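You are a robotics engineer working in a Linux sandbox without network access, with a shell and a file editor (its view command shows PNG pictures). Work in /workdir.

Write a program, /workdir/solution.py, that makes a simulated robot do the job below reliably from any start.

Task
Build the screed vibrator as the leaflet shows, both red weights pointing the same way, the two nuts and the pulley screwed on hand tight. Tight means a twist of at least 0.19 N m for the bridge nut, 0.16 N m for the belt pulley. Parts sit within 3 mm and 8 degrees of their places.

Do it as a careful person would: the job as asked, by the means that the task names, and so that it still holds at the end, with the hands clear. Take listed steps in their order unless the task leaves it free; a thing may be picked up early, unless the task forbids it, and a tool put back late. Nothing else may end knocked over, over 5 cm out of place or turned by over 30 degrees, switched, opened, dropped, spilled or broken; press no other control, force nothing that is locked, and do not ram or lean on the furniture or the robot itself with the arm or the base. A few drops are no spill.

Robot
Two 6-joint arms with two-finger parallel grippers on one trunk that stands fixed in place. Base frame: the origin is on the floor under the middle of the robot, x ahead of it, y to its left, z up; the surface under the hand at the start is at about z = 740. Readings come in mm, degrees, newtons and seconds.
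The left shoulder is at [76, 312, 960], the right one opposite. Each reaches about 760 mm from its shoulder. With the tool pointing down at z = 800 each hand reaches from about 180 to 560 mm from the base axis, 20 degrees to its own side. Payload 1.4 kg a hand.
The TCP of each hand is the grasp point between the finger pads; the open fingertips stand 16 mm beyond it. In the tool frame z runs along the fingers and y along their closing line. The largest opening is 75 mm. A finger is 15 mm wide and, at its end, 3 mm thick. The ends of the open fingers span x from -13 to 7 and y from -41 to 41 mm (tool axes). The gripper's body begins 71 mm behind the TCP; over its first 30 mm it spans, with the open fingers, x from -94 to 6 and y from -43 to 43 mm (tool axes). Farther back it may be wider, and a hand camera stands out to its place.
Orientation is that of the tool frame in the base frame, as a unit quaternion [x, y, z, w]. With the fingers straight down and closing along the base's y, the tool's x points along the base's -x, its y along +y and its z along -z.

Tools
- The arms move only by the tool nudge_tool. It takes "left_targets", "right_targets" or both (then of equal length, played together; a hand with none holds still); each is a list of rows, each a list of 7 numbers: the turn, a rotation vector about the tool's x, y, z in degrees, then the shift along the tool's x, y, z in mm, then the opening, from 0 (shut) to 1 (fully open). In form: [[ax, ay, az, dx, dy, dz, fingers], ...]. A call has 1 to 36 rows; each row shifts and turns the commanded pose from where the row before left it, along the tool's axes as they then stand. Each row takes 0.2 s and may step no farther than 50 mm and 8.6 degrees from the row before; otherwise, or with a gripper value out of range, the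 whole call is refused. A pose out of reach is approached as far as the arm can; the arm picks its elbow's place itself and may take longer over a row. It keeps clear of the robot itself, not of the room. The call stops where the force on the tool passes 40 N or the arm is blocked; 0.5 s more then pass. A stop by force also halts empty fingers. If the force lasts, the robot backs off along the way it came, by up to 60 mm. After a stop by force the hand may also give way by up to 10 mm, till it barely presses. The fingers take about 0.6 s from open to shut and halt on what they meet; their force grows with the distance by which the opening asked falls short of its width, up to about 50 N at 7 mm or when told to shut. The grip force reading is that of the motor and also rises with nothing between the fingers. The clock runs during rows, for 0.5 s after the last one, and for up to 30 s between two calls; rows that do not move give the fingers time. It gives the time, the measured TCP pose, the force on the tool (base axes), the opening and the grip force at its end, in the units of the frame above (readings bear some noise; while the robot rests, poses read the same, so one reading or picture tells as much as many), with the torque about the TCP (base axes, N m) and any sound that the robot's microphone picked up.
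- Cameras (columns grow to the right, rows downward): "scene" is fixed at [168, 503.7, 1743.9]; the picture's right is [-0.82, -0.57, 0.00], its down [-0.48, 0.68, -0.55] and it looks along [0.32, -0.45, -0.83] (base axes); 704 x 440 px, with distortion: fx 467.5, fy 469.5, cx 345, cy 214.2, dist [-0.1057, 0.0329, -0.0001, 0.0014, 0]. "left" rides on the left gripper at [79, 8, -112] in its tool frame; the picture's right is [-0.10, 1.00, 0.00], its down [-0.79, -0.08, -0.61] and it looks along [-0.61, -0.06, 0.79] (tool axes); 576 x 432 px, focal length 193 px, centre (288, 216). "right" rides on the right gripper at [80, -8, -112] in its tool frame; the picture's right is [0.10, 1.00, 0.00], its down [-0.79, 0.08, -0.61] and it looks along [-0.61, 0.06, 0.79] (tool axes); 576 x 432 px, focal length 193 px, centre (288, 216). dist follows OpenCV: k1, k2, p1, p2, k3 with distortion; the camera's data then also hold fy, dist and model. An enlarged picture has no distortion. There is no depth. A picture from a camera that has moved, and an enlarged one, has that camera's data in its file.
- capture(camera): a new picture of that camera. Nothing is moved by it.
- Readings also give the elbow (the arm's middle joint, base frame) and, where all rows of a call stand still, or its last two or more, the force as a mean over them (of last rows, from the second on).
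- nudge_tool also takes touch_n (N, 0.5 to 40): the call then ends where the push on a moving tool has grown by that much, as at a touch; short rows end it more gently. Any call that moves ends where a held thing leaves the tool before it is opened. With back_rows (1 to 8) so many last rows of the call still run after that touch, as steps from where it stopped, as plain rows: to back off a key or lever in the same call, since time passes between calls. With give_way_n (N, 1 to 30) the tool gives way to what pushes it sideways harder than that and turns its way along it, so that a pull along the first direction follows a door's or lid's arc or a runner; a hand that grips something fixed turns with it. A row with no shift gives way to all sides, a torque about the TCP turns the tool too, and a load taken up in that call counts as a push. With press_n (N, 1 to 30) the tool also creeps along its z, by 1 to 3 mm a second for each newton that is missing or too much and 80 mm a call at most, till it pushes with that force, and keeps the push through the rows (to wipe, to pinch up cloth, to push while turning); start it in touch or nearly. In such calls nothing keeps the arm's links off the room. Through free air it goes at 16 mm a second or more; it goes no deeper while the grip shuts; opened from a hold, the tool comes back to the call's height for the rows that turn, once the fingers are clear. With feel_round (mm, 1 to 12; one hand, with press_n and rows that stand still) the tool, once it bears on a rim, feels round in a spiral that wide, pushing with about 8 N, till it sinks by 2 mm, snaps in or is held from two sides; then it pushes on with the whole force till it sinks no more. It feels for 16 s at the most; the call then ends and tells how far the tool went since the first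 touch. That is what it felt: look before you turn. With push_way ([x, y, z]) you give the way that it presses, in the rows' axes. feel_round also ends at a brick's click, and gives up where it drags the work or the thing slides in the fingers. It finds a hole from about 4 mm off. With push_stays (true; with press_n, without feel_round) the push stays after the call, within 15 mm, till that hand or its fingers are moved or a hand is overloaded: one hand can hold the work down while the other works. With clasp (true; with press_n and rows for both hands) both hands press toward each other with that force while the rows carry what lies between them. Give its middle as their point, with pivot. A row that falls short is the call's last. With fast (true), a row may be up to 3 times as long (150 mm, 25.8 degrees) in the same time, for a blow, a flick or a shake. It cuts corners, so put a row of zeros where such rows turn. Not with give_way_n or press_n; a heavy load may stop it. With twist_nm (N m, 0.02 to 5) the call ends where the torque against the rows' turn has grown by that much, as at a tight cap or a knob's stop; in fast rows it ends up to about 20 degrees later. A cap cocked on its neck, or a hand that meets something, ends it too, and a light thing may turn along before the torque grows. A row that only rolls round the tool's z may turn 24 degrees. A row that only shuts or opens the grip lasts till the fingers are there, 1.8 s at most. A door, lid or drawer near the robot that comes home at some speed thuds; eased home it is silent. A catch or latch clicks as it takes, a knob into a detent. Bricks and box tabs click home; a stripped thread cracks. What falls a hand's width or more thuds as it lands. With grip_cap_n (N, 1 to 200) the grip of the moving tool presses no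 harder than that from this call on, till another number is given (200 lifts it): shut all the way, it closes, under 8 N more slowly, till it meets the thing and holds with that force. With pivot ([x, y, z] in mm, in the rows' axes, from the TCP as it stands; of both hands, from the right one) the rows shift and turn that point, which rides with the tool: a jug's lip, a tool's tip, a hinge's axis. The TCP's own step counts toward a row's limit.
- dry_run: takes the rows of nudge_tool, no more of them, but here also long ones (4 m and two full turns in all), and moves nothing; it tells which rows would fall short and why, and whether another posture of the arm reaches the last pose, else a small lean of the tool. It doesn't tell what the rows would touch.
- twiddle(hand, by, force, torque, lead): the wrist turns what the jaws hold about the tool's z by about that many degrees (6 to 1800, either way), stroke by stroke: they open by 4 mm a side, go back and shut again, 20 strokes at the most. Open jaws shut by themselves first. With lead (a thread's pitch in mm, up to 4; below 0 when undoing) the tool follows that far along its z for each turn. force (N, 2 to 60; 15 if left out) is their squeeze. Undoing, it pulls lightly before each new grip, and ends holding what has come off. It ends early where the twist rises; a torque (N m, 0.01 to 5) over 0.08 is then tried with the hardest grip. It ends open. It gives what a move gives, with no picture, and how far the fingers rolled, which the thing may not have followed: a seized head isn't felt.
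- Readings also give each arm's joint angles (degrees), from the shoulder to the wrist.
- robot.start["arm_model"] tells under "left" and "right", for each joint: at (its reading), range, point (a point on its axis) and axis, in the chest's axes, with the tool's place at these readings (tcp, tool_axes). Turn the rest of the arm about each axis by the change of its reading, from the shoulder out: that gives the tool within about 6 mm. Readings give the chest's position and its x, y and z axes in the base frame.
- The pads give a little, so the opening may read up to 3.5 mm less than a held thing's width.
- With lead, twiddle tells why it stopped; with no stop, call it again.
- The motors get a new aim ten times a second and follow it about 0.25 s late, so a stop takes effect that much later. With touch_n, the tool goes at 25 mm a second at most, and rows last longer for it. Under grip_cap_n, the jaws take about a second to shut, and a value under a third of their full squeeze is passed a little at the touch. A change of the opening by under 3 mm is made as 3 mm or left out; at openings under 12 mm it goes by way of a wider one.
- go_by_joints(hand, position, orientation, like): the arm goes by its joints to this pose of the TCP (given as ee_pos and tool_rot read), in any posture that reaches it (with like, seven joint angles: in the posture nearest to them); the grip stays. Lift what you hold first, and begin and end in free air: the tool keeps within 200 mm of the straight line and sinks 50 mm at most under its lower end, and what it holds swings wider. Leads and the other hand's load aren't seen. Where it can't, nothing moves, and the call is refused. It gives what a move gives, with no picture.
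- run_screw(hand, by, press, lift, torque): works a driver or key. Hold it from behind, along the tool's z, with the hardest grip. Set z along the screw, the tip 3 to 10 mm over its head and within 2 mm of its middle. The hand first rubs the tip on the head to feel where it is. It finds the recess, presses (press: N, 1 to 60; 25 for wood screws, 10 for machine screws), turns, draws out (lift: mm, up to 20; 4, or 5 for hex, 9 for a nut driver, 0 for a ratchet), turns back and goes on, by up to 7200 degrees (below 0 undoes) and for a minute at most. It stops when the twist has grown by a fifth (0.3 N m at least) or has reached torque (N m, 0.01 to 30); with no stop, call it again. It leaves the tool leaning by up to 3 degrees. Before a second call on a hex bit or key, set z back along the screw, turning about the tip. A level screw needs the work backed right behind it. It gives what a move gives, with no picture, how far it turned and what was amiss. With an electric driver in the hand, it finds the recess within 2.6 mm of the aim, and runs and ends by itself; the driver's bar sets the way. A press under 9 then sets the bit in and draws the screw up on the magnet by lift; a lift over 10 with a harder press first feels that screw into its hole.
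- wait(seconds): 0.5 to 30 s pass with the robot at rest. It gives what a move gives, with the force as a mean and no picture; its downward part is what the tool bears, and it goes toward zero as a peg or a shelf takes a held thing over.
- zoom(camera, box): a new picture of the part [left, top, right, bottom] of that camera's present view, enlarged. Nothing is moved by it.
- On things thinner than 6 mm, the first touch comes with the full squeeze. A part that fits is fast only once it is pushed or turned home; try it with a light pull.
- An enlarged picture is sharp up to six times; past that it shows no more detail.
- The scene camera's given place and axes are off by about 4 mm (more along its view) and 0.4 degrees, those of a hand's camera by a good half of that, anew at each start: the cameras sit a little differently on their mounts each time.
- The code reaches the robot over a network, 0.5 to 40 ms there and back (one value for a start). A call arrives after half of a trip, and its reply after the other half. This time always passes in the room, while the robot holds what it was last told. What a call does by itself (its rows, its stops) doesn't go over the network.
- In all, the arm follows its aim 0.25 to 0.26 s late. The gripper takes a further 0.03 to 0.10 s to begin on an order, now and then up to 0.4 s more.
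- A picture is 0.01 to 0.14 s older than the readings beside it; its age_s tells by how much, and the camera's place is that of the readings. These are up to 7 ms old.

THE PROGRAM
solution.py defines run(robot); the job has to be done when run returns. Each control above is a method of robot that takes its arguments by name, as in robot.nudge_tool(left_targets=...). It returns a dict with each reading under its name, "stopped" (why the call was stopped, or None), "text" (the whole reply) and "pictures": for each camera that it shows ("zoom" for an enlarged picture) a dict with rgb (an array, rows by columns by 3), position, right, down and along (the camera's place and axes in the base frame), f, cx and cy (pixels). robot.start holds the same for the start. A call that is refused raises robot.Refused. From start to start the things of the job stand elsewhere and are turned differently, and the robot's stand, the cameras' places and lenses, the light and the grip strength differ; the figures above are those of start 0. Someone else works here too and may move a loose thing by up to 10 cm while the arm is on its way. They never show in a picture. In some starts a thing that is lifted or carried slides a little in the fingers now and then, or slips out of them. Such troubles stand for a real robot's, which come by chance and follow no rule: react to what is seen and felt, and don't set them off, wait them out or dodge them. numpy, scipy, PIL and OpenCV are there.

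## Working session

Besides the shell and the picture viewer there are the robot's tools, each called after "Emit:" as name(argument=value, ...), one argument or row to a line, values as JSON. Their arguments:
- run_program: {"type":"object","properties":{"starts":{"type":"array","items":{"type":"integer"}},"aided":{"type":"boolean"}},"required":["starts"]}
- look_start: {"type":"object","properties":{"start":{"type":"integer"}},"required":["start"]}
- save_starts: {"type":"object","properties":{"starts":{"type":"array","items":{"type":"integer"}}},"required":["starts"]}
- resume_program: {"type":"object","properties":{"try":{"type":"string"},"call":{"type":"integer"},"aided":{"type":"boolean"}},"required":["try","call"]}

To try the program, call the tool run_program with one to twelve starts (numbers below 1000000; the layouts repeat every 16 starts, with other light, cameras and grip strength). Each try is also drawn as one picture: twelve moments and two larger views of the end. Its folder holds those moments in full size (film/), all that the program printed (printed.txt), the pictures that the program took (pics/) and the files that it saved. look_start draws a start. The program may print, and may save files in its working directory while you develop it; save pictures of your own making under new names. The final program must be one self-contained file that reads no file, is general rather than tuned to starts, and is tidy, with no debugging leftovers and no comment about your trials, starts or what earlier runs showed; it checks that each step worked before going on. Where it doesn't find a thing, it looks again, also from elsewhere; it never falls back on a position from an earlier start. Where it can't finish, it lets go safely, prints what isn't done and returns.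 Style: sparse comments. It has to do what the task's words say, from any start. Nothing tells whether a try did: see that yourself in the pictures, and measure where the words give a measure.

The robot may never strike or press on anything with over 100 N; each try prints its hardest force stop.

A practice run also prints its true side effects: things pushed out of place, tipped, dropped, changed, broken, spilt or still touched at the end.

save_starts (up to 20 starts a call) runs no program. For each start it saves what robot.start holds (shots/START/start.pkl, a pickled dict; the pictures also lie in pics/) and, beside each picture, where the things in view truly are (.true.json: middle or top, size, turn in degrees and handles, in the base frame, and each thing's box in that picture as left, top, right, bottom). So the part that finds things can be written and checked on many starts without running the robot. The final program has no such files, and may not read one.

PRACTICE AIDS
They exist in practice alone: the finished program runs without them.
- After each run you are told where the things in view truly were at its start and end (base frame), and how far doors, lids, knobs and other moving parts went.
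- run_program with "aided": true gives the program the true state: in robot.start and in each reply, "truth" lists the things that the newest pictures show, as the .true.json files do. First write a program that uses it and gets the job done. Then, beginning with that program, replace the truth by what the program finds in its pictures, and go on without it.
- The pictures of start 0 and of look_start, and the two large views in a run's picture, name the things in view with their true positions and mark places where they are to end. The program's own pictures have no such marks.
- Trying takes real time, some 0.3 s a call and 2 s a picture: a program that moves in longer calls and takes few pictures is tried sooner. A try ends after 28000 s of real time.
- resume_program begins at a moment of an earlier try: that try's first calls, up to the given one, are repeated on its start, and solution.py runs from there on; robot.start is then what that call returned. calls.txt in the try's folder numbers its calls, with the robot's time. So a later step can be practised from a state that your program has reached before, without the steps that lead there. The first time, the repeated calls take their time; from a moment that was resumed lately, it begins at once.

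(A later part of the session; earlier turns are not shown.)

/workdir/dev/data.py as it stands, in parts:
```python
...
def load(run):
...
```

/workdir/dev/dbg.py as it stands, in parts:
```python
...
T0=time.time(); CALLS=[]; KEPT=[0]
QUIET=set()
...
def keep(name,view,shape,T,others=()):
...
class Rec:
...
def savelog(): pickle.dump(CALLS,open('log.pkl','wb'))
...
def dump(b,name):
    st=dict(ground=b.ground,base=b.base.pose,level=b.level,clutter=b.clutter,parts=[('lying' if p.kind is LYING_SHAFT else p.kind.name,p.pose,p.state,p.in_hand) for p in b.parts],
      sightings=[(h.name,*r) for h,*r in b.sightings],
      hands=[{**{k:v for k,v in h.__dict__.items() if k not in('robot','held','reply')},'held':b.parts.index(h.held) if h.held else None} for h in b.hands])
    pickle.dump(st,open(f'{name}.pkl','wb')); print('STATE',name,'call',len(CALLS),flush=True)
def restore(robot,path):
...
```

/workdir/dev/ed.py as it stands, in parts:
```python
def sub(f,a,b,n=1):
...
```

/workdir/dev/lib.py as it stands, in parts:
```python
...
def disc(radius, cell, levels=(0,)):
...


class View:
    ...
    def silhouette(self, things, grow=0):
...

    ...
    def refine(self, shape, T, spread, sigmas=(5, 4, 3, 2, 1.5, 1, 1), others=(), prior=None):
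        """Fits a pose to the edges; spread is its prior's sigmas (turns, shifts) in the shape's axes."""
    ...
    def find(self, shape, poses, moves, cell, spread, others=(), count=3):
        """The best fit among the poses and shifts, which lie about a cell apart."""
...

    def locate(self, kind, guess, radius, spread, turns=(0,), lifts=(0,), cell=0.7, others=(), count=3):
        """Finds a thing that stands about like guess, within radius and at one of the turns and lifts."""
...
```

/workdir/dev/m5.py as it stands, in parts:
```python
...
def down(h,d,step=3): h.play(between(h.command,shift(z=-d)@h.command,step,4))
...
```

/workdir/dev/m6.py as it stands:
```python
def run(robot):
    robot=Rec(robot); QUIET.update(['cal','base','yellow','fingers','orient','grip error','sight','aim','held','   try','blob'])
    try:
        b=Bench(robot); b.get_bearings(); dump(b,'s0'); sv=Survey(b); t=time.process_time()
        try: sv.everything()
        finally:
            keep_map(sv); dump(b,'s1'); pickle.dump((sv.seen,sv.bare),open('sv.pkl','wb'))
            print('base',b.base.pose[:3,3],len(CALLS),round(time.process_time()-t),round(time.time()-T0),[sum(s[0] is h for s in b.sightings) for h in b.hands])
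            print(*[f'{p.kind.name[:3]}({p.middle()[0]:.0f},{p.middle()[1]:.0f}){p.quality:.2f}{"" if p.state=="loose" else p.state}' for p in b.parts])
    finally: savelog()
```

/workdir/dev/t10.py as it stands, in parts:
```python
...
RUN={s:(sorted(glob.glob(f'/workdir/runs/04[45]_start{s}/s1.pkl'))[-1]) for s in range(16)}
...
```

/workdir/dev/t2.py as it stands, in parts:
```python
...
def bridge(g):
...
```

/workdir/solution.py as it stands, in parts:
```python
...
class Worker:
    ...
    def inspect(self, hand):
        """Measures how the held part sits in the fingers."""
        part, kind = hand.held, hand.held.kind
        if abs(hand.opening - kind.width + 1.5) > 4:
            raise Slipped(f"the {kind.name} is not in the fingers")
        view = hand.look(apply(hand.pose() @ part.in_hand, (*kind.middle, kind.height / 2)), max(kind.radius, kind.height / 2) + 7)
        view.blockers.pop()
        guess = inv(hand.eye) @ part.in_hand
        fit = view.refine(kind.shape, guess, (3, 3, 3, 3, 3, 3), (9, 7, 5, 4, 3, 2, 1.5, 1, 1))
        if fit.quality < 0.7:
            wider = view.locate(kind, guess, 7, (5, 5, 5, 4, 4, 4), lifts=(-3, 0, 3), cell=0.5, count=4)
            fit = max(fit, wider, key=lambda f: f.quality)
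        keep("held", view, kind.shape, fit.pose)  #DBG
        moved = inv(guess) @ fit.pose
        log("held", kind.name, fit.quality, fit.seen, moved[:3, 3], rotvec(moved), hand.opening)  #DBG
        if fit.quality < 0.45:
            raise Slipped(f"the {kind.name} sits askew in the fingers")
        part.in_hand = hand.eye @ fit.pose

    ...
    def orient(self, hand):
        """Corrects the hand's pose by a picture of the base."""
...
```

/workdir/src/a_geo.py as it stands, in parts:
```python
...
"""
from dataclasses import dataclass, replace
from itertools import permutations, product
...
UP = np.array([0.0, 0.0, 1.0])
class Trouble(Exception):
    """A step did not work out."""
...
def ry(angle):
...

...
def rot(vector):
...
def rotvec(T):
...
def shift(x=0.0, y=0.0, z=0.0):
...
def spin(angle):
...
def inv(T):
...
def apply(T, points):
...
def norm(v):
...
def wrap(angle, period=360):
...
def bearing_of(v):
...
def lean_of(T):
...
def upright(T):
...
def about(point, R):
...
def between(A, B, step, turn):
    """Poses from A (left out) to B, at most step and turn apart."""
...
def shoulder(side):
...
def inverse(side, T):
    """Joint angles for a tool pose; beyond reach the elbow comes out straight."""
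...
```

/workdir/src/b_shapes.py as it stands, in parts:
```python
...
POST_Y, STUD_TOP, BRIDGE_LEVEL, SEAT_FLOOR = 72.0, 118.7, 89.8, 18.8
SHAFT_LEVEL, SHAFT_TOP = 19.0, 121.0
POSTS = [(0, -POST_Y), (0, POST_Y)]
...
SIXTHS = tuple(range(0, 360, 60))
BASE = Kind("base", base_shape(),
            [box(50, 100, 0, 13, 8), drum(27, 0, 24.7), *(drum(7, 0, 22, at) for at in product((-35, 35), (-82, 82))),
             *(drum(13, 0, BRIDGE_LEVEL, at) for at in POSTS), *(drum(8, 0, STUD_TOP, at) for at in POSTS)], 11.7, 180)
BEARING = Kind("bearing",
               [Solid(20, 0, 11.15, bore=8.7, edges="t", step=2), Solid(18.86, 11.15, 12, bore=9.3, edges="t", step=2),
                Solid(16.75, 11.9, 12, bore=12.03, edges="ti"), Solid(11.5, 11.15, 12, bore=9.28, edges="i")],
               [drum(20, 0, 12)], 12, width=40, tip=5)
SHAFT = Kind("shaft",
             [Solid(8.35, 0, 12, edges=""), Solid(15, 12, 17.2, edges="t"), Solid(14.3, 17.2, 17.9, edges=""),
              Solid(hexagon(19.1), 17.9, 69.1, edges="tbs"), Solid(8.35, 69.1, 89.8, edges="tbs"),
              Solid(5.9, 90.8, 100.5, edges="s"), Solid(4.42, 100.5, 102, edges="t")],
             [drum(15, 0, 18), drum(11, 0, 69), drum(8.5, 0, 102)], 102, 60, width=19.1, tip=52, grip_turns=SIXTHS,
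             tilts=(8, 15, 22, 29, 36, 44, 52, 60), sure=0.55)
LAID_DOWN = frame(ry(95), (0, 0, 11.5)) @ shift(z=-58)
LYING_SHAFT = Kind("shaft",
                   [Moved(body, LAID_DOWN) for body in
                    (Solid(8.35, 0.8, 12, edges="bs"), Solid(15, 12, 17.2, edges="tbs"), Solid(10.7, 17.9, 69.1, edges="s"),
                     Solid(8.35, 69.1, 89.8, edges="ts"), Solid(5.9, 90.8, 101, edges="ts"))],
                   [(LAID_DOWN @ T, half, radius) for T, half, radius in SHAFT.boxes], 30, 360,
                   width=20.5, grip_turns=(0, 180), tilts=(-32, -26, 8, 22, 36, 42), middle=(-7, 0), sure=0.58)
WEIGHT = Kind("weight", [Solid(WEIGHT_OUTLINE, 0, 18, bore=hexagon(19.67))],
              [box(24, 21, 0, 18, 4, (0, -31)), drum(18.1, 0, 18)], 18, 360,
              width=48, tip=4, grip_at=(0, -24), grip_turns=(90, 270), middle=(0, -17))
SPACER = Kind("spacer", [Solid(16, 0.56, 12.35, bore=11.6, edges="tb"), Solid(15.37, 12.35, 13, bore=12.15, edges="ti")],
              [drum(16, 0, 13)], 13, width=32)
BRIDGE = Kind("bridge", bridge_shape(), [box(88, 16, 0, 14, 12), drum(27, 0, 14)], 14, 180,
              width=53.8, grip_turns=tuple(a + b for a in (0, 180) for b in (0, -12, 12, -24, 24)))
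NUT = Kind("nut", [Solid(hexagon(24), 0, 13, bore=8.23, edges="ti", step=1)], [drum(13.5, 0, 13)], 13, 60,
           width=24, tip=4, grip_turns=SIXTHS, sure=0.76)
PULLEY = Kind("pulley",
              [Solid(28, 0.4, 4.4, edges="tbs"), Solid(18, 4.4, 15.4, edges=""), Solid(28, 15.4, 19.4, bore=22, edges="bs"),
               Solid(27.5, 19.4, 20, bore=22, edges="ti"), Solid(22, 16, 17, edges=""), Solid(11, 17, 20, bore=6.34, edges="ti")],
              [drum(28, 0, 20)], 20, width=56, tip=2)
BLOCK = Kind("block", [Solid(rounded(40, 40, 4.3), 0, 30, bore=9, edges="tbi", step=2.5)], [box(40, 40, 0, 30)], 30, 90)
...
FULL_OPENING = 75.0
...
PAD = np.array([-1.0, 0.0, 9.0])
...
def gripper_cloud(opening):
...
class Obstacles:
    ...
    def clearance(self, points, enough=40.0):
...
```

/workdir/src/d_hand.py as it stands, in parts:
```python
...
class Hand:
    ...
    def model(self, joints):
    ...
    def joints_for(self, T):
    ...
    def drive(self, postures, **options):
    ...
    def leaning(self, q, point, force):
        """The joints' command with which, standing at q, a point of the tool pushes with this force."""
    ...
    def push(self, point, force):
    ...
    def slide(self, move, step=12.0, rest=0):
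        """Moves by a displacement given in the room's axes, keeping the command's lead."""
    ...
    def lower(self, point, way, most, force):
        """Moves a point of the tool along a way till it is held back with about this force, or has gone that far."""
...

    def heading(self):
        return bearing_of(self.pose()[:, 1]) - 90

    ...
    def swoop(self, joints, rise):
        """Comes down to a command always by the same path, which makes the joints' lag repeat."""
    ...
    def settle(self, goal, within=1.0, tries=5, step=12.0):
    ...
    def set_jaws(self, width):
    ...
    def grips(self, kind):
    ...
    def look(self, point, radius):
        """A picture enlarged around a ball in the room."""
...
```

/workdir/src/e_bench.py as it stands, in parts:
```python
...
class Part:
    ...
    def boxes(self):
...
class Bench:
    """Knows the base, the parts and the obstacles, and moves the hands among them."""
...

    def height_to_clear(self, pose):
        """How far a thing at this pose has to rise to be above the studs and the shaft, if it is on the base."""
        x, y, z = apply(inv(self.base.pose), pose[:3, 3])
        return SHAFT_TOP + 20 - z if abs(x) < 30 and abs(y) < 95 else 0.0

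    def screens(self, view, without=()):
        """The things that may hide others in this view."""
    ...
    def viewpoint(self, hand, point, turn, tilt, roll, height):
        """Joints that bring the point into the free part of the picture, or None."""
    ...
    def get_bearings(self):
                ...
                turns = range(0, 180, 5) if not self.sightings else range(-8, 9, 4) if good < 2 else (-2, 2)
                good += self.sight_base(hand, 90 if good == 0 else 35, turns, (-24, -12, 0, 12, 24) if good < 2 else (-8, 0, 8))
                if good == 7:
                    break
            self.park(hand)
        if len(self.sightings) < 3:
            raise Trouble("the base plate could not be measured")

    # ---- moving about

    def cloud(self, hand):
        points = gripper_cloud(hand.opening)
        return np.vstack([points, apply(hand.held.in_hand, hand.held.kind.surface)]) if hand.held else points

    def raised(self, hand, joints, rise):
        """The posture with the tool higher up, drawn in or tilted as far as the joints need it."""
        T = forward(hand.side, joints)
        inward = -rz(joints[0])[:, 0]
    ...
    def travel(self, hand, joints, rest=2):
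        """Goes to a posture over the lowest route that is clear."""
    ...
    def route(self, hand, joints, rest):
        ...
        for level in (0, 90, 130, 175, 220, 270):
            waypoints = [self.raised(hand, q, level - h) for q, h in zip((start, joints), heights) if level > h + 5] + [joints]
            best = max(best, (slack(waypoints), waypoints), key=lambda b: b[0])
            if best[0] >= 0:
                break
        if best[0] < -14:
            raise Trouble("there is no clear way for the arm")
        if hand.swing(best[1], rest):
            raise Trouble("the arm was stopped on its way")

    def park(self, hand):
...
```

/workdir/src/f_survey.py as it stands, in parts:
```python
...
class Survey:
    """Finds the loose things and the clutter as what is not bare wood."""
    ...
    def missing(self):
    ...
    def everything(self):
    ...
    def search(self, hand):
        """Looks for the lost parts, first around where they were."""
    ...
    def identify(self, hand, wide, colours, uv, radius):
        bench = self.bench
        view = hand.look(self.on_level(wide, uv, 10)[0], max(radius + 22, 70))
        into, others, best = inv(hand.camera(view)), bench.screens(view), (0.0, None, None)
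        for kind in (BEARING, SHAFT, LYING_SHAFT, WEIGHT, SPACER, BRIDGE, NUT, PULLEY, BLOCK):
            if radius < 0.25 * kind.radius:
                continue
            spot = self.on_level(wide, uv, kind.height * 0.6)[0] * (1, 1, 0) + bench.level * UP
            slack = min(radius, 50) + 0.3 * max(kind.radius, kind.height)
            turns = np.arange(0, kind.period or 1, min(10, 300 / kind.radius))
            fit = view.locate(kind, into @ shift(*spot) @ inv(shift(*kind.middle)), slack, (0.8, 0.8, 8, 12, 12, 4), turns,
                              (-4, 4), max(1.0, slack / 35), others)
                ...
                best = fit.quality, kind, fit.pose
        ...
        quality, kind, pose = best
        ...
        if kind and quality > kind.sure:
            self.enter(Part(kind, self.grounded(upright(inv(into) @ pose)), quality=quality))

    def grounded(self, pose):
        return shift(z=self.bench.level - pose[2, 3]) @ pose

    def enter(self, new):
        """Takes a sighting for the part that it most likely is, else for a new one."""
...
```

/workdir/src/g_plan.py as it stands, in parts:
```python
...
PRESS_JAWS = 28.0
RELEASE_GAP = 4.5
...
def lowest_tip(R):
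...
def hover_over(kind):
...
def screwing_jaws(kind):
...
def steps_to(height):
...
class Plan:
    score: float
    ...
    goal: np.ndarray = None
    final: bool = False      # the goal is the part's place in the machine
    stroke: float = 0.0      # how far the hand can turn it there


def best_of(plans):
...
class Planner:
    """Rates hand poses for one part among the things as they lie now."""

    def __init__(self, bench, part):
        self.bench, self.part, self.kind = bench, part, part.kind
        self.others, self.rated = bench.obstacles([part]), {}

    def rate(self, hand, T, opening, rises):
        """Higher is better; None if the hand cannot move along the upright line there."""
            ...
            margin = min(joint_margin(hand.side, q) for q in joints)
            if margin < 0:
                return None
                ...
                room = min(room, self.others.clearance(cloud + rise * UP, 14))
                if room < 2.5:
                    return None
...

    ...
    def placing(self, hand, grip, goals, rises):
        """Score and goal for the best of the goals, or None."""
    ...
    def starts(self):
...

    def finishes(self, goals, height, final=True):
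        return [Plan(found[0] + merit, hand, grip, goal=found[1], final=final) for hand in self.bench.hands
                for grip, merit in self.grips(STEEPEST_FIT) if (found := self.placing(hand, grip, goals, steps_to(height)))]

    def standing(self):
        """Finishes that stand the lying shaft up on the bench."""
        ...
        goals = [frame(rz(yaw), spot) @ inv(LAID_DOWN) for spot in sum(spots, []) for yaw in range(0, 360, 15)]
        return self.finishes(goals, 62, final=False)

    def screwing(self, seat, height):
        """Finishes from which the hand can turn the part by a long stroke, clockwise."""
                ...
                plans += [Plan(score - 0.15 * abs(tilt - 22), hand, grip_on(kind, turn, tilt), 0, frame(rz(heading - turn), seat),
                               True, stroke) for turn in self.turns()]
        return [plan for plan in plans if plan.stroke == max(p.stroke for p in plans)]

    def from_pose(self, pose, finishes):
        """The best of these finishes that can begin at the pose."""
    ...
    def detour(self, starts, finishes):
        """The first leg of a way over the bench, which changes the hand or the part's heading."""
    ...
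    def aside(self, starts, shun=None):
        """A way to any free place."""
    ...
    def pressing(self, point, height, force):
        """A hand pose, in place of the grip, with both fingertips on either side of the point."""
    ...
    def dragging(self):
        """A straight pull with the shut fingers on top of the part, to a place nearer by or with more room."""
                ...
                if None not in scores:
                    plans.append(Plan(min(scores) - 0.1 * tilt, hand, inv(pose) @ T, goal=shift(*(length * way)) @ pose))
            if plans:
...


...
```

View /workdir/start0/pics/000_scene.png

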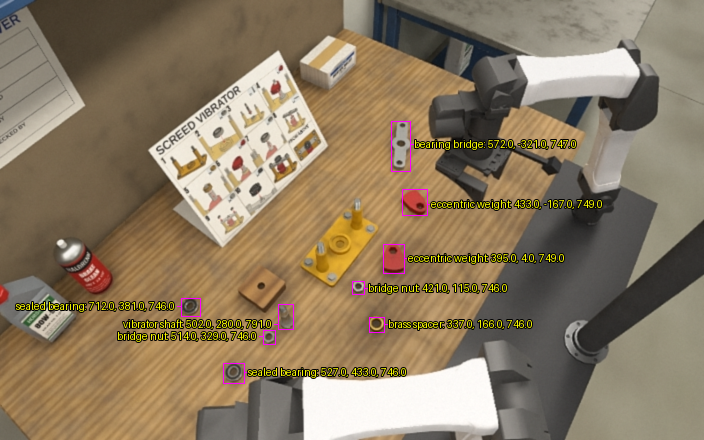

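```bash
cd /workdir; cat > src/h_skills.py <<'EOF'
# ---------------------------------------------------------------- taking and moving parts

def twin_near(kind, pose, like):
    """Of the poses in which a thing looks the same, the one turned most like another."""
    turn = bearing_of((inv(pose) @ like)[:, 0])
    return pose @ spin(turn - wrap(turn, kind.period) if kind.period else turn)


class Handler:
    """Takes parts, sets them down and drags them."""

    def __init__(self, bench, survey):
        self.bench, self.survey = bench, survey

    def sight(self, hand, part, radius):
        """The pose of a loose part in a fresh picture, or None."""
        kind = part.kind
        view = hand.look(part.middle(), max(kind.radius, kind.height / 2) + radius + 5)
        camera, others = hand.camera(view), self.bench.screens(view, [part])
        turns = (0,) if not kind.period else range(0, kind.period, 6) if radius > 20 else (-8, -4, 0, 4, 8)
        lifts = (-12, -6, 0, 6, 12) if radius > 20 else (-5, 0, 5) if radius > 8 else (0,)
        fit = view.locate(kind, inv(camera) @ part.pose, radius, (0.7, 0.7, 6, 9, 9, 6), turns, lifts,
                          max(0.6, kind.radius / 60, radius / 45), others)
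        log("sight", kind.name, radius, fit.quality, fit.seen, (camera @ fit.pose)[:3, 3] - part.pose[:3, 3])  #DBG
        keep("sight", view, kind.shape, fit.pose, others)  #DBG
        if fit.quality < kind.sure - 0.1 * (radius < 8) or fit.seen < 0.35:
            return None
        return twin_near(kind, upright(camera @ fit.pose), part.pose)

    def approach(self, hand, part, grip, jaws):
        """Hovers over a part and brings its pose, its neighbours' and the hand's up to date."""
        bench = self.bench
        hand.fix, hand.jaws = np.eye(4), jaws
        rise = max(hover_over(part.kind), bench.height_to_clear(part.pose))
        bench.travel(hand, hand.joints_for(shift(z=rise) @ part.pose @ grip))
        oriented = norm(part.middle() - bench.base.middle()) < 170 and bench.orient(hand, 0.5)
        seen = self.sight(hand, part, 13)
        if seen is None:
            seen = self.sight(hand, part, 40)
        if seen is None or any(norm((p.pose - seen)[:3, 3]) < 15 for p in bench.parts if p is not part and p.state == "loose"):
            part.state = "lost"
            raise Trouble(f"the {part.kind.name} is not where it was")
        error = (part.pose - seen)[:3, 3]
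        error = shift(*error) if not oriented and norm(error) < 15 else shift(z=error[2])
        hand.fix, part.pose = error @ hand.fix, error @ seen
        cloud = apply(part.pose @ grip, gripper_cloud(jaws))
        for other in bench.parts:
            if other is not part and other.state == "loose" and Obstacles(other.boxes(), 0).clearance(cloud) < 14:
                if (seen := self.sight(hand, other, 13)) is not None:
                    other.pose = shift(z=(other.pose - seen)[2, 3]) @ seen

    def close_in(self, hand, part, grip, low):
        hand.settle(shift(z=hover_over(part.kind)) @ part.pose @ grip, 2.5, 3)
        hand.settle(shift(z=low) @ part.pose @ grip, 1.5, 3)
        seen = self.sight(hand, part, 6)
        if seen is None:
            raise Trouble(f"the {part.kind.name} is not where it was")
        error = shift(*(part.pose - seen)[:3, 3])
        hand.fix, part.pose = error @ hand.fix, error @ seen
        hand.settle(shift(z=low) @ part.pose @ grip, 1.3)

    def take(self, part, plan):
        hand, kind, bench = plan.hand, part.kind, self.bench
        self.approach(hand, part, plan.grip, min(kind.width + 2 * plan.gap, FULL_OPENING))
        if Planner(bench, part, 1.5).rate(hand, part.pose @ plan.grip, hand.jaws, (0, 14, hover_over(kind))) is None:
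            raise Trouble(f"there is no room to take the {kind.name}")
        self.close_in(hand, part, plan.grip, np.clip(kind.height - kind.tip + 7, 15, 25))
        goal = part.pose @ plan.grip
        hand.settle(shift(z=3) @ goal, 2.5, 2, 6)
        hand.settle(goal, 1.0, 4)
        log("grip error", *hand.error(goal, PAD))  #DBG
        if norm(hand.error(goal, PAD)[0]) > 3.5:
            raise Trouble(f"the fingers did not get around the {kind.name}")
        part.in_hand = inv(hand.pose()) @ part.pose
        part.in_hand[1, 3] = inv(plan.grip)[1, 3]
        hand.set_jaws(0)
        hand.held, part.state = part, "held"
        hand.slide(shift(z=max(35, bench.height_to_clear(part.pose))), 8, rest=1)
        self.inspect(hand)

    def inspect(self, hand):
        """Measures how the held part sits in the fingers; tells how far its origin had shifted."""
        part, kind = hand.held, hand.held.kind
        view = hand.look(apply(hand.pose() @ part.in_hand, (*kind.middle, kind.height / 2)), max(kind.radius, kind.height / 2) + 9)
        if not hand.grips(kind):
            raise Trouble(f"the {kind.name} is not in the fingers")
        view.blockers.pop()
        into = inv(hand.eye)
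        fit = view.refine(kind.shape, into @ part.in_hand, (3, 3, 3, 3, 3, 3), (9, 7, 5, 4, 3, 2, 1.5, 1, 1))
        if fit.quality < kind.sure + 0.1:
            poses = [into @ about(PAD, ry(pivot)) @ part.in_hand for pivot in range(-36, 37, 4)]
            wider = view.find(kind.shape, poses, disc(11, 0.5) @ into[:3, [0, 2, 1]].T, 0.5, (3, 3, 3, 3, 3, 3), count=5)
            fit = max(fit, wider, key=lambda f: f.quality)
        moved = inv(part.in_hand) @ hand.eye @ fit.pose
        keep("held", view, kind.shape, fit.pose)  #DBG
        log("held", kind.name, fit.quality, fit.seen, moved[:3, 3], rotvec(moved), hand.opening)  #DBG
        if fit.quality < 0.45:
            raise Trouble(f"the {kind.name} sits askew in the fingers")
        part.in_hand = hand.eye @ fit.pose
        return norm(moved[:3, 3])

    def let_go(self, hand, state):
        part, bench = hand.held, self.bench
        hand.push(part.in_hand[:3, 3], -0.5 * UP)
        obstacles, width = bench.obstacles(), part.kind.width
        gap = next((gap for gap in (10, 7) if obstacles.clearance(apply(hand.pose(), gripper_cloud(width + 2 * gap))) > 2.5), RELEASE_GAP)
        part.pose, part.state, hand.held = hand.pose() @ part.in_hand, state, None
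        hand.set_jaws(width + 2 * gap)

    def put_down(self, hand, goal):
        part, bench = hand.held, self.bench
        hand.fix = np.eye(4)
        bench.travel(hand, hand.joints_for(shift(z=45) @ goal @ inv(part.in_hand)))
        with suppress(Trouble):
            self.inspect(hand)
        hand.settle(shift(z=18) @ goal @ inv(part.in_hand), 1.5, 4)
        hand.lower(part.in_hand[:3, 3], -UP, 45, 1.5)
        self.let_go(hand, "loose")
        if part.kind is LYING_SHAFT and lean_of(goal) > 45:
            part.kind, part.pose = SHAFT, part.pose @ LAID_DOWN
        part.pose = bench.grounded(upright(part.pose))
        log("put down", part.kind.name, part.pose[:3, 3], bearing_of(part.pose[:, 0]))  #DBG
        hand.slide(shift(z=hover_over(part.kind) + 10), 8)

    def drag(self, part, plan):
        hand, move = plan.hand, plan.goal @ inv(part.pose)
        self.approach(hand, part, plan.grip, 0)
        self.close_in(hand, part, plan.grip, 10)
        tip = lowest_tip(hand.pose()[:3, :3])
        hand.lower(tip, -UP, 20, 1)
        hand.pull(tip, move[:3, 3], 3.5)
        hand.push(tip, 0 * UP)
        part.pose = shift(*(apply(hand.pose(), tip) - apply(part.pose @ plan.grip, tip))[:2]) @ part.pose
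        hand.slide(shift(z=45), 8)

    def choose(self, name, finishes_of):
        """The part to move next, and how."""
        bench = self.bench
        planners = [Planner(bench, part) for part in bench.parts if part.kind.name == name and part.state == "loose"]
        finishes = {p: p.standing() if p.kind is LYING_SHAFT else finishes_of(p) for p in planners}
        if not any(finishes.values()):
            raise Trouble(f"no hand can bring the {name} to its place")
        ways = (lambda p: p.from_pose(p.part.pose, finishes[p]),
                lambda p: (starts := p.starts()) and finishes[p] and p.detour(starts, finishes[p]),
                lambda p: p.kind is not SHAFT and p.dragging())
        for way in ways:
            if options := [(p.part, plan) for p in planners if (plan := way(p))]:
                return max(options, key=lambda option: option[1].score)
        middle = planners[0].part.middle()
        for part in sorted(bench.parts, key=lambda part: norm(part.middle() - middle)):
            if part.state == "loose" and part.kind is not BLOCK and 0 < norm(part.middle() - middle) < 190:
                planner = Planner(bench, part)
                if (starts := planner.starts()) and (plan := planner.aside(starts, middle)):
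                    return part, plan
        raise Trouble(f"the {name} cannot be reached")

    def fetch(self, name, finishes_of):
        """Takes a part in a grip with which it can be fitted, moving it or others first if need be."""
        for _ in range(6):
            part, plan = self.choose(name, finishes_of)
            log("plan", part.kind.name, part.middle()[:2], plan.hand.name, plan.action, plan.score, "gap", plan.gap, "tilt", 180 - lean_of(plan.grip), "to", plan.goal[:2, 3], plan.stroke)  #DBG
            if plan.action == "drag":
                self.drag(part, plan)
                continue
            self.take(part, plan)
            if plan.action == "fit":
                return plan
            self.put_down(plan.hand, plan.goal)
        raise Trouble(f"the {name} could not be brought within reach")

    def free_hands(self):
        """After trouble: sets down what is still held and lifts the hands clear."""
        bench = self.bench
        for hand in bench.hands:
            if hand.parked:
                continue
            bench.failures.append((hand, inverse(hand.side, hand.reading)))
            part = hand.held
            if part and not hand.grips(part.kind):
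                part.pose, part.state, hand.held = bench.grounded(upright(hand.pose() @ part.in_hand)), "lost", None
            hand.push(PAD, 0 * UP)
            if not hand.held:
                hand.set_jaws(hand.opening + 2 * RELEASE_GAP)
            tips = apply(hand.pose(), PAD)
            hand.slide(shift(z=max(bench.level + 70 - tips[2], bench.height_to_clear(shift(*tips)) + 15)), 8)
            if hand.held:
                plan = Planner(bench, part, 1.5).aside([Plan(0, hand, inv(part.in_hand))])
                if plan is None:
                    raise Trouble(f"there is no place to put the {part.kind.name} down")
                self.put_down(hand, plan.goal)


EOF
cat > src/i_job.py <<'EOF'
# ---------------------------------------------------------------- the assembly

@dataclass(eq=False)
class Stage:
    """One step of the leaflet. Levels are those of the part's underside over the bench."""
    name: str
    kind: Kind
    level: float                # when it is home
    entry: float                # where it meets what it goes on
    rest: float                 # from where on it may be let go
    yaws: tuple = tuple(range(0, 360, 10))
    at: tuple = (0, 0)
    rides: bool = False         # on the shaft
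    press: float = 12.0
    pitch: float = 0.0
    part: Part = None


WEIGHTS_YAW = 270    # heavy side toward the robot, where the hand has room between the posts
HOVER = 25.0


def leaflet():
    shaft_yaws = tuple(WEIGHTS_YAW + sixth + more for sixth in SIXTHS for more in (0, -6, 6))
    return [Stage("lower bearing", BEARING, SEAT_FLOOR, 24.7, 26, press=28),
            Stage("shaft", SHAFT, SHAFT_LEVEL, 30.8, 27, shaft_yaws, press=0),
            Stage("lower weight", WEIGHT, 37, SHAFT_TOP, 85, rides=True),
            Stage("spacer", SPACER, 55, SHAFT_TOP, 85, rides=True),
            Stage("upper weight", WEIGHT, 68, SHAFT_TOP, 85, rides=True),
            Stage("upper bearing", BEARING, 88.3, SHAFT_TOP, 107.5, rides=True, press=28),
            Stage("bridge", BRIDGE, 90.2, SHAFT_TOP, 98, (90, 270), press=20),
            *(Stage(f"{which} nut", NUT, 104.5, STUD_TOP, 118.5, at=at, pitch=2.0) for which, at in zip(("first", "second"), POSTS)),
            Stage("pulley", PULLEY, 109.5, SHAFT_TOP, 119, pitch=1.75)]


def reddish(rgb):
    r, g, b = cv2.GaussianBlur(rgb, (0, 0), 1).astype(float).transpose(2, 0, 1) + 4
    return (r > 1.8 * g) & (r > 1.8 * b)


class Assembly:
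    """Fits the parts one after the other and checks each of them."""

    def __init__(self, bench):
        self.bench, self.survey, self.stages = bench, Survey(bench), leaflet()
        self.handler = Handler(bench, self.survey)
        self.done = []

    def fitted(self, kind):
        return [stage.part for stage in self.stages if stage.kind is kind and stage.part and stage.part.state == "fitted"]

    def place(self, stage, like=None):
        """The pose of the part at home, turned like the given one."""
        if stage.rides:
            T = self.fitted(SHAFT)[0].pose @ shift(z=stage.level - SHAFT_LEVEL)
        else:
            T = self.bench.base.pose @ shift(*stage.at, stage.level)
        return T if like is None else T @ spin(bearing_of((inv(T) @ like)[:, 0]))

    def goals(self, stage):
        if stage.kind is not WEIGHT:
            return [self.place(stage) @ spin(yaw) for yaw in stage.yaws]
        below = [part for part in self.fitted(WEIGHT) if part is not stage.part]
        return [self.place(stage, below[0].pose)] if below else [self.place(stage) @ spin(yaw) for yaw in SIXTHS]

    def finishes(self, stage, planner):
        height = stage.entry + HOVER - stage.level
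        if stage.pitch:
            return planner.screwing(self.place(stage)[:3, 3], height)
        return planner.finishes(self.goals(stage), height)

    # ---- measuring

    def sight_shaft(self, hand):
        """Measures how the shaft leans in its bearing, and while it is bare how it is turned."""
        bench, shaft = self.bench, self.fitted(SHAFT)[0]
        riders = [stage.part for stage in self.stages if stage.rides and stage.part and stage.part.state == "fitted"]
        stand = self.place(self.stages[1], shaft.pose)
        view = hand.look(apply(stand, (0, 0, 78)), 36)
        into, others, shape = inv(hand.camera(view)), bench.screens(view, [shaft]), SHAFT.shape[3:]
        poses = [into @ stand @ about((0, 0, 6), rot(lean)) for lean in disc(6, 1.5)]
        moves = disc(1.5, 0.5) @ (into @ stand)[:3, :3].T
        fit = view.find(shape, poses, moves, 0.4, (2, 2, 0.1 if riders else 3, 0.5, 0.5, 0.5), others)
        if not riders:
            fits = [view.refine(shape, fit.pose @ spin(yaw), (1, 1, 4, 0.3, 0.3, 0.3), (3, 2, 1.5, 1, 1), others) for yaw in range(-24, 31, 6)]
            fit = max(fits, key=lambda f: f.quality)
        E = inv(into @ stand) @ fit.pose  #DBG
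        log("shaft", fit.quality, fit.seen, E[:3, 3], rotvec(E), "top", apply(E, (0, 0, 95))[:2], "yaw", bearing_of((inv(into @ bench.base.pose) @ fit.pose)[:, 0]))  #DBG
        keep("shaft", view, shape, fit.pose, others)  #DBG
        if fit.quality > 0.4:
            move = inv(into) @ fit.pose @ inv(shaft.pose)
            for part in (shaft, *riders):
                part.pose = move @ part.pose
        return fit.quality > 0.4

    def gauge(self, hand, stage, span):
        """How far a part is short of home, within a span over it; None if it is not seen there."""
        part, kind = stage.part, stage.kind
        home = self.place(stage, part.pose)
        view = hand.look(apply(home, (*kind.middle, (kind.height + span) / 2)), max(kind.radius, (kind.height + span) / 2) + 8)
        into, others = inv(hand.camera(view)), self.bench.screens(view, [part])
        guess, middle = into @ home @ shift(z=span / 2), (0, 0, kind.height / 2)
        moves = disc(1, 0.5, np.arange(-span / 2 - 2, span / 2 + 2, 0.6)) @ guess[:3, :3].T
        turns = range(-30, 30, 5) if kind.period in (60, 360) else (0,)
        fit = view.find(kind.shape, [guess @ spin(turn) for turn in turns], moves, 0.5, (1, 1, 4, 0.3, 0.3, 3), others)
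        if fit.quality < kind.sure and not kind.period:
            poses = [guess @ about(middle, rot(lean)) for lean in disc(18, 6)]
            fit = max(fit, view.find(kind.shape, poses, moves, 0.5, (4, 4, 4, 1, 1, 3), others), key=lambda f: f.quality)
        E = inv(into @ home) @ fit.pose
        log("gauge", stage.name, fit.quality, fit.seen, E[:3, 3], rotvec(E))  #DBG
        keep("gauge", view, kind.shape, fit.pose, others)  #DBG
        if fit.quality < 0.5:
            return None
        part.pose = home @ E
        return float(E[2, 3])

    def weights_yaw(self, hand):
        """Where the red weights point, from what shows of them under the bridge."""
        bench, weights = self.bench, self.fitted(WEIGHT)
        view = hand.look(apply(bench.base.pose, (0, 0, 62)), 68)
        base = inv(hand.camera(view)) @ bench.base.pose
        above = [(p.kind.shape, base @ inv(bench.base.pose) @ p.pose) for kind in (BRIDGE, NUT, PULLEY) for p in self.fitted(kind)]
        free = ~view.silhouette([*view.blockers, *above, ([body for body in BASE.shape if body.z1 > 30], base)], 2)
        red, levels = reddish(view.rgb) & free, [stage.level for stage in self.stages if stage.kind is WEIGHT]

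        def agreement(yaw):
            mask = view.silhouette([(WEIGHT.shape, base @ shift(z=level) @ spin(yaw)) for level in levels]) & free
            return (mask & red).sum() / max(1, (mask | red).sum())

        yaw = max(range(0, 360, 3), key=agreement)
        log("weights", yaw, agreement(yaw), red.sum())  #DBG
        for part, level in zip(weights, levels):
            part.pose = bench.base.pose @ shift(z=level) @ spin(yaw)
        keep("weights", view, WEIGHT.shape, base @ shift(z=68) @ spin(yaw), above)  #DBG
        return yaw

    # ---- moving finely

    def aim(self, hand, goal, points, within, lead=None, tries=8):
        """Brings points of the tool to rest where the goal has them; gives the joints' lead that did it."""
        command = hand.joints_for(goal) + (hand.lead() if lead is None else lead)
        points = np.atleast_2d(points)
        for attempt in range(tries):
            if hand.swoop(command, 14):
                raise Trouble("the arm was stopped")
            self.bench.orient(hand)
            misses, turn = hand.error(goal, points)
            miss, worst = misses.mean(0), np.linalg.norm(misses[:, :2], axis=1).max()
            log("aim", miss, turn)  #DBG
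            turn *= attempt < 2 or norm(turn) > 0.8 or worst > norm(miss[:2]) + 0.4
            gain = 1.0 if attempt < 2 or worst > 2 else 0.6
            move = shift(*(gain * miss)) @ about(apply(hand.pose(), points.mean(0)), rot(gain * turn))
            command = command + hand.joints_for(move @ hand.pose()) - hand.joints_for(hand.pose())
            if worst < within * (1 + 0.1 * attempt) and abs(miss[2]) < 2 * within + 0.6 and norm(turn) < 1.5 * within + 0.4:
                break
        if worst > 3:
            raise Trouble("the hand does not come to rest at its aim")
        return command - hand.joints_for(goal)

    def offset(self, hand, goal):
        """Where the held part is in the axes of its goal."""
        return (inv(goal) @ hand.pose() @ hand.held.in_hand)[:3, 3]

    def line_up(self, hand, stage, goal):
        """Holds the part just over what it goes on; gives its goal as now measured."""
        part, bench = hand.held, self.bench
        holes = [(-POST_Y, 0, 0), (POST_Y, 0, 0)] if stage.kind is BRIDGE else [(0, 0, 0)]
        bench.orient(hand)
        self.handler.inspect(hand)
        if stage.rides:
            self.sight_shaft(hand)
            goal = min(self.goals(stage), key=lambda T: norm(rotvec(inv(goal) @ T))) if stage.kind is WEIGHT else self.place(stage, goal)
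        for _ in range(3):
            if not stage.kind.period:
                part.in_hand = twin_near(part.kind, part.in_hand, inv(hand.pose()) @ goal)
            if Planner(bench, part, 2.5).placing(hand, inv(part.in_hand), [goal], steps_to(stage.entry + 10 - stage.level)) is None:
                raise Trouble(f"the {part.kind.name} cannot be fitted as it sits in the fingers")
            self.aim(hand, goal @ shift(z=stage.entry + 5 - stage.level) @ inv(part.in_hand), apply(part.in_hand, holes), 0.7)
            if self.handler.inspect(hand) < 0.8:
                break
        return goal

    def sink(self, hand, stage, goal):
        """Lowers the held part, working it on where it catches; tells whether it can be let go there."""
        point, axis = hand.held.in_hand[:3, 3], goal[:3, 2]
        enough = stage.rest - stage.level if stage.pitch or stage.kind is BEARING else 1.5
        twists = (0, 4, -8, 13, -18, 24, -30) if stage.kind is WEIGHT else (0, 0.6, -1.2, 1.2) if stage.kind is BRIDGE else (0, 3, -6, 6)
        moving = True
        for i, twist in enumerate(twists):
            if moving:
                hand.lower(point, -axis, self.offset(hand, goal)[2] + 3, 2)
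            before = self.offset(hand, goal)[2]
            if twist:
                hand.turn(apply(hand.pose(), point), twist, step=1.5, down=min(2.5 + i, 5))
            else:
                hand.push(point, -3 * UP)
            self.bench.orient(hand)
            offset = self.offset(hand, goal)
            log("sink", stage.name, twist, before, offset, rotvec(inv(goal) @ hand.pose() @ hand.held.in_hand))  #DBG
            if offset[2] < enough or offset[2] > stage.entry - stage.level - 1.5 > 20:
                break
            if moving := offset[2] < before - 2:
                hand.push(point, -0.5 * UP)
        return offset[2] < stage.rest - stage.level and (offset[2] < stage.entry - stage.level - 4 or norm(offset[:2]) < 1.6)

    def put_on(self, stage):
        """Fetches the part and brings it onto its seat; it is still held then."""
        plan = self.handler.fetch(stage.kind.name, lambda planner: self.finishes(stage, planner))
        hand, goal = plan.hand, plan.goal
        stage.part, hand.fix = hand.held, np.eye(4)
        self.bench.travel(hand, hand.joints_for(goal @ shift(z=stage.entry + HOVER - stage.level) @ inv(stage.part.in_hand)))
        for _ in range(3):
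            goal = self.line_up(hand, stage, goal)
            if self.sink(hand, stage, goal):
                return plan
            hand.push(stage.part.in_hand[:3, 3], 0 * UP)
            hand.slide(shift(z=stage.entry + HOVER - stage.level - self.offset(hand, goal)[2]), 6)
        raise Trouble(f"the {stage.name} does not go on")

    def back_off(self, hand):
        tips = apply(hand.pose(), PAD)
        hand.slide(shift(z=max(25, self.bench.height_to_clear(shift(*tips)))), 8, rest=1)

    def hover(self, hand, T, jaws, rise):
        hand.fix, hand.jaws = np.eye(4), jaws
        self.bench.travel(hand, hand.joints_for(shift(z=rise) @ T))
        self.bench.orient(hand)

    def press(self, stage, force):
        """Presses a part home with a fingertip on either side of its bore."""
        part = stage.part
        top = apply(part.pose, (0, 0, part.kind.height))
        rise = max(25, self.bench.height_to_clear(shift(*top)))
        plan = Planner(self.bench, part).pressing(top, rise, force)
        if plan is None:
            raise Trouble(f"there is no room to press the {stage.name}")
        hand, tip = plan.hand, lowest_tip(plan.grip[:3, :3]) * (1, 0, 1)
        self.hover(hand, plan.grip, PRESS_JAWS, rise)
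        self.aim(hand, shift(z=7) @ plan.grip, tip, 1.0)
        hand.lower(tip, -UP, 30, 2)
        for share in (0.2, 0.45, 0.7, 1.0, 1.0):
            hand.push(tip, -share * force * UP)
            log("press", share * force, apply(inv(self.bench.base.pose) @ hand.pose(), tip), hand.force)  #DBG
        for share in (0.4, 0):
            hand.push(tip, -share * force * UP)
        self.back_off(hand)
        return hand

    def watch(self, stage):
        """Brings a hand's camera to a part on the base."""
        point = self.place(stage)[:3, 3]
        for hand in sorted(self.bench.hands, key=lambda h: norm(shoulder(h.side) - point)):
            if (joints := self.bench.viewpoint(hand, point, 0, 15, 0, 200)) is not None:
                self.hover(hand, hand.model(joints), FULL_OPENING, 0)
                return hand
        raise Trouble(f"the {stage.name} cannot be looked at")

    # ---- the steps

    def stack(self, stage):
        if stage.part and stage.part.state == "fitted":
            hand = self.watch(stage)
        else:
            hand = self.put_on(stage).hand
            self.handler.let_go(hand, "fitted")
            self.back_off(hand)
        for share in (1.0, 1.15, 1.25, None):
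            self.bench.orient(hand)
            if stage.rides or stage.kind is SHAFT:
                self.sight_shaft(hand)
            short = self.gauge(hand, stage, stage.rest - stage.level)
            if short is None:
                raise Trouble(f"the {stage.name} is not seen at its place")
            if short < 1.5 and lean_of(inv(self.place(stage)) @ stage.part.pose) < 4:
                return
            if not share or not stage.press:
                raise Trouble(f"the {stage.name} does not go home")
            hand = self.press(stage, share * stage.press)

    def regrip(self, stage, plan, lead):
        """Takes a fresh grip at the beginning of the stroke; gives how far from home the part is, and the lead."""
        hand, part, centre = plan.hand, stage.part, self.place(stage)[:3, 3]
        tool = self.place(stage, plan.goal) @ plan.grip
        hand.turn(centre, wrap(bearing_of(tool[:, 1]) - bearing_of(hand.pose()[:, 1]) - 60) + 60, rise=10)
        if lead is None:
            self.bench.orient(hand)
            self.gauge(hand, stage, stage.rest - stage.level)
        short = (inv(self.place(stage)) @ part.pose)[2, 3]
        goal = twin_near(stage.kind, self.place(stage, part.pose), plan.goal) @ shift(z=short) @ plan.grip
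        lead = self.aim(hand, goal, PAD, 1.3, lead, 5)
        short = self.gauge(hand, stage, stage.rest - stage.level)
        if short is None:
            raise Trouble(f"the {stage.name} is not seen at its place")
        return short, lead

    def stroke(self, stage, hand, angle, down=0.0, aside=0.0, **options):
        """Turns the part clockwise and lets go of it; gives how far the hand went, and whether the twist stopped it."""
        part, home = stage.part, self.place(stage)
        if not hand.held:
            hand.set_jaws(0)
            if not hand.grips(stage.kind):
                raise Trouble(f"the fingers missed the {stage.name}")
        if aside:
            for share in (0.5, 1):
                hand.push(PAD, share * (aside * hand.pose()[:3, 1] - down * UP))
        start, pose = hand.heading(), hand.pose() @ part.in_hand if hand.held else part.pose
        stopped = hand.turn(home[:3, 3], -angle, -stage.pitch * angle / 360, down=down, aside=aside, **options)
        if stopped:
            hand.turn(home[:3, 3], -3, step=1.5)
        turned = wrap(start - hand.heading() - 60) + 60
        log("stroke", stage.name, angle, turned, bool(stopped), "torque", hand.torque[2] + np.cross((hand.pose() - home)[:3, 3], hand.force)[2] / 1000, hand.force, hand.opening)  #DBG
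        if aside:
            hand.push(PAD, 0.4 * (aside * hand.pose()[:3, 1] - down * UP))
        if stopped or aside:
            hand.push(PAD, 0 * UP)
        short = max(0, (inv(home) @ pose)[2, 3] - stage.pitch * turned / 360)
        part.pose, part.state, hand.held = self.place(stage, pose @ spin(-turned)) @ shift(z=short), "fitted", None
        hand.set_jaws(screwing_jaws(stage.kind))
        return turned, bool(stopped)

    def start_thread(self, stage):
        if stage.part and stage.part.state == "fitted":
            plan = best_of(self.finishes(stage, Planner(self.bench, stage.part)))
            if plan is None:
                raise Trouble(f"there is no room to turn the {stage.name}")
            self.hover(plan.hand, plan.goal @ plan.grip, screwing_jaws(stage.kind), stage.entry + HOVER - stage.level)
        else:
            plan = self.put_on(stage)
            self.stroke(stage, plan.hand, plan.stroke, down=2, twist_nm=0.35)
        return plan

    def screw_nut(self, stage):
        plan, lead = self.start_thread(stage), None
        for _ in range(int(3600 / plan.stroke)):
            short, lead = self.regrip(stage, plan, lead)
            angle = wrap(plan.hand.heading() - (bearing_of((plan.goal @ plan.grip)[:, 1]) - 90)) + plan.stroke
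            turned, stopped = self.stroke(stage, plan.hand, angle, down=1, step=8 if short > 1.8 else 4, twist_nm=0.35)
            if stopped and turned < 12 and short < 1.5:
                return self.back_off(plan.hand)
        raise Trouble(f"the {stage.name} does not come tight")

    def screw_pulley(self, stage):
        """The shaft turns freely, so the last strokes brake it by bearing on it."""
        plan, lead = self.start_thread(stage), None
        hand, yaw, turned, braking, tight = plan.hand, None, 0, False, False
        for _ in range(int(4800 / plan.stroke)):
            short, lead = self.regrip(stage, plan, lead)
            before, yaw = yaw, self.weights_yaw(hand)
            follows = before is not None and abs(wrap(before - yaw - turned)) < (10 if braking else turned / 2)
            tight = tight or braking and follows and short < 1.5
            braking = braking or follows
            to_go = (yaw - WEIGHTS_YAW + 4) % 360 - 4
            if tight and to_go < 5:
                return self.back_off(hand)
            if tight:
                turned, _ = self.stroke(stage, hand, min(to_go, plan.stroke), step=5)
            elif braking:
                turned, _ = self.stroke(stage, hand, 55, down=22, aside=20, step=4)
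            else:
                turned, _ = self.stroke(stage, hand, plan.stroke, down=1)
        raise Trouble(f"the {stage.name} does not come tight")

    def recover(self, stage):
        self.handler.free_hands()
        if self.survey.missing():
            self.survey.search(next((hand for hand in self.bench.hands if not hand.parked), None))

    def build(self):
        for stage in self.stages[len(self.done):]:
            step = {NUT: self.screw_nut, PULLEY: self.screw_pulley}.get(stage.kind, self.stack)
            for attempt in range(8):
                try:
                    if attempt:
                        self.recover(stage)
                    step(stage)
                    break
                except Trouble as trouble:
                    print(f"{stage.name}: {trouble}")
            else:
                raise Trouble(f"the {stage.name} could not be fitted")
            self.done.append(stage)
            checkpoint(self)  #DBG

    def leave(self):
        with suppress(Trouble):
            if any(hand.held for hand in self.bench.hands):
                self.handler.free_hands()
        for hand in self.bench.hands:
            with suppress(Trouble):
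                self.bench.park(hand)


def run(robot):
    assembly = Assembly(Bench(robot))
    try:
        assembly.bench.get_bearings()
        assembly.survey.everything()
        assembly.build()
    except Trouble as trouble:
        print(f"Gave up: {trouble}. Not done:", ", ".join(s.name for s in assembly.stages if s not in assembly.done))
    assembly.leave()
EOF
cd dev; python3 - <<'EOF'
from ed import *
sub('src/a_geo.py','from dataclasses import','from contextlib import suppress\nfrom dataclasses import')
sub('src/g_plan.py','''    final: bool = False      # the goal is the part's place in the machine
''','''    action: str = "move"     # move it on the bench, fit it, or drag it
''')
sub('src/g_plan.py','''    def __init__(self, bench, part):
        self.bench, self.part, self.kind = bench, part, part.kind''','''    def __init__(self, bench, part, slack=0.0):
        self.bench, self.part, self.kind, self.slack = bench, part, part.kind, slack''')
sub('src/g_plan.py','if margin < 0:','if margin < -self.slack:')
sub('src/g_plan.py','if room < 2.5:','if room < 2.5 - self.slack:')
sub('src/g_plan.py','def finishes(self, goals, height, final=True):','def finishes(self, goals, height, action="fit"):')
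sub('src/g_plan.py','final=final','action=action')
sub('src/g_plan.py','self.finishes(goals, 62, final=False)','self.finishes(goals, 62, "move")')
sub('src/g_plan.py','True, stroke) for turn','"fit", stroke) for turn')
sub('src/g_plan.py','goal=shift(*(length * way)) @ pose))','0, shift(*(length * way)) @ pose, "drag"))')
sub('src/f_survey.py','''    def grounded(self, pose):
        return shift(z=self.bench.level - pose[2, 3]) @ pose

''','')
sub('src/f_survey.py','self.grounded(','bench.grounded(')
sub('src/e_bench.py','''    def height_to_clear(''','''    def grounded(self, pose):
        return shift(z=self.level - pose[2, 3]) @ pose

    def height_to_clear(''')
sub('src/e_bench.py','''    # ---- moving about
''','''    def orient(self, hand, share=0.1):
        """Corrects the hand's pose by a picture of the base, if that share of it is in view."""
        view = hand.look(self.base.pose[:3, 3] + 45 * UP, 105)
        others, guess, spread = self.screens(view, [self.base]), inv(hand.camera(view)) @ self.base.pose, (2, 2, 2, 6, 6, 6)
        fit = view.refine(BASE.shape, guess, spread, others=others)
        if fit.quality < 0.65:
            fit = max(fit, view.locate(BASE, guess, 15, spread, (-2, 0, 2), (-5, 0, 5), 1.5, others), key=lambda f: f.quality)
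        keep("orient", view, BASE.shape, fit.pose, others)  #DBG
        log("orient", fit.quality, fit.seen, (inv(guess) @ fit.pose)[:3, 3], rotvec(inv(guess) @ fit.pose))  #DBG
        if fit.quality < 0.5 or fit.seen < share:
            return False
        hand.fix = self.base.pose @ inv(hand.model(view.joints) @ hand.eye @ fit.pose)
        return True

    # ---- moving about
''')
sub('src/d_hand.py','''    def heading(self):''','''    def pull(self, point, move, down):
        """Draws a point of the tool along while it bears down."""
        self.push(point, -down * UP)
        poses = between(self.pose(), shift(*move) @ self.pose(), 5, 5)
        return self.drive([self.leaning(self.joints_for(T), point, -down * UP) for T in poses + poses[-1:]])

    def heading(self):''')
EOF
cat >> dbg.py <<'EOF'
LOGF=[None]
def log(*a):
    if a[0] in QUIET: return
    line=' '.join([f'[{len(CALLS)} {time.time()-T0:.0f}s]',*[str(round(x,2) if isinstance(x,float) else x) for x in a]])
    if LOGF[0]: LOGF[0].write(line+'\n'); LOGF[0].flush()
    else: print(line,flush=True)
def checkpoint(A):
    n=len(A.done); b=A.bench
    if b.robot is None: return
    pickle.dump([b.parts.index(s.part) if s.part else None for s in A.stages],open(f'c{n}.stages','wb'))
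    dump(b,f'c{n}'); savelog(); log('DONE',n,A.done[-1].name if n else 'survey')
def resume(robot,path,n):
    b=restore(robot,f'{path}/c{n}.pkl'); A=Assembly(b)
    for s,i in zip(A.stages,pickle.load(open(f'{path}/c{n}.stages','rb'))): s.part=None if i is None else b.parts[i]
    A.done=A.stages[:n]; return A
EOF
sed -i "s/pickle.dump(st,open(f'{name}.pkl','wb')); print('STATE',name,'call',len(CALLS),flush=True)/pickle.dump(st,open(f'{name}.pkl','wb')); print(name,len(CALLS),end='; ',flush=True)/" dbg.py
cat > full.py <<'EOF'
def run(robot):
    import traceback
    robot=Rec(robot); QUIET.update(['cal','base','yellow','fingers','   try']); LOGF[0]=open('log.txt','w')
    global print
    def print(*a,_p=print,**k):
        _p(*a,**k); log('PRINT',*a)
    A=Assembly(Bench(robot))
    try:
        A.bench.get_bearings(); A.survey.everything(); checkpoint(A)
        A.build()
    except Trouble as t: print('GAVE UP',t)
    except Exception: print(traceback.format_exc()[-900:])
    try: A.leave()
    finally: savelog(); print('time',round(time.time()-T0))
EOF
cd ..; python3 build.py lib; cat > dev/t11.py <<'EOF'
from t10 import *
import sys
from multiprocessing import Pool
def sim(s):
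    b=restore(None,RUN[s]); A=Assembly(b); out=f'{s:2} '; t0=time.time()
    if s==15: b.parts.append(Part(SPACER,shift(39,542,b.level)))
    for st in A.stages:
        out+=' | '
        try:
            for _ in range(6):
                t=time.time(); part,plan=A.handler.choose(st.kind.name,lambda p:A.finishes(st,p))
                out+=f'{plan.hand.name[0]}{plan.action[0]}{"" if part.kind.name==st.kind.name else part.kind.name}{plan.score:.0f}'+(f'({time.time()-t:.0f}s)' if time.time()-t>6 else '')+' '
                part.pose=plan.goal
                if part.kind is LYING_SHAFT and lean_of(plan.goal)>45: part.kind,part.pose=SHAFT,upright(part.pose@LAID_DOWN)
                if plan.action=='fit': part.state='fitted'; st.part=part; break
            else: out+='LOOP'; break
            if st.kind is BEARING:
                top=apply(part.pose,(0,0,12+(16 if st.rides else 5))); p=Planner(b,part).pressing(top,max(25,b.height_to_clear(shift(*top))),28); out+=f'p{p.score:.0f}' if p else 'pNONE'
        except Trouble as e: out+=str(e); break
    return out+f' {time.time()-t0:.0f}s'
if __name__=='__main__':
    with Pool(8) as p:
        for o in p.imap(sim,[int(a) for a in sys.argv[1:]] or range(16)): print(o,flush=True)
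EOF
nproc; cd dev; OMP_NUM_THREADS=1 OPENBLAS_NUM_THREADS=1 timeout 560 python3 t11.py
```

```text
2
 0  | no hand can bring the bearing to its place 1s
 1  | no hand can bring the bearing to its place 1s
 2  | no hand can bring the bearing to its place 1s
 3  | no hand can bring the bearing to its place 1s
 4  | no hand can bring the bearing to its place 1s
 5  | no hand can bring the bearing to its place 1s
 6  | no hand can bring the bearing to its place 2s
 7  | no hand can bring the bearing to its place 1s
 8  | no hand can bring the bearing to its place 1s
 9  | no hand can bring the bearing to its place 1s
10  | no hand can bring the bearing to its place 1s
11  | no hand can bring the bearing to its place 1s
12  | no hand can bring the bearing to its place 1s
13  | no hand can bring the bearing to its place 1s
14  | no hand can bring the bearing to its place 1s
15  | no hand can bring the bearing to its place 1s
```

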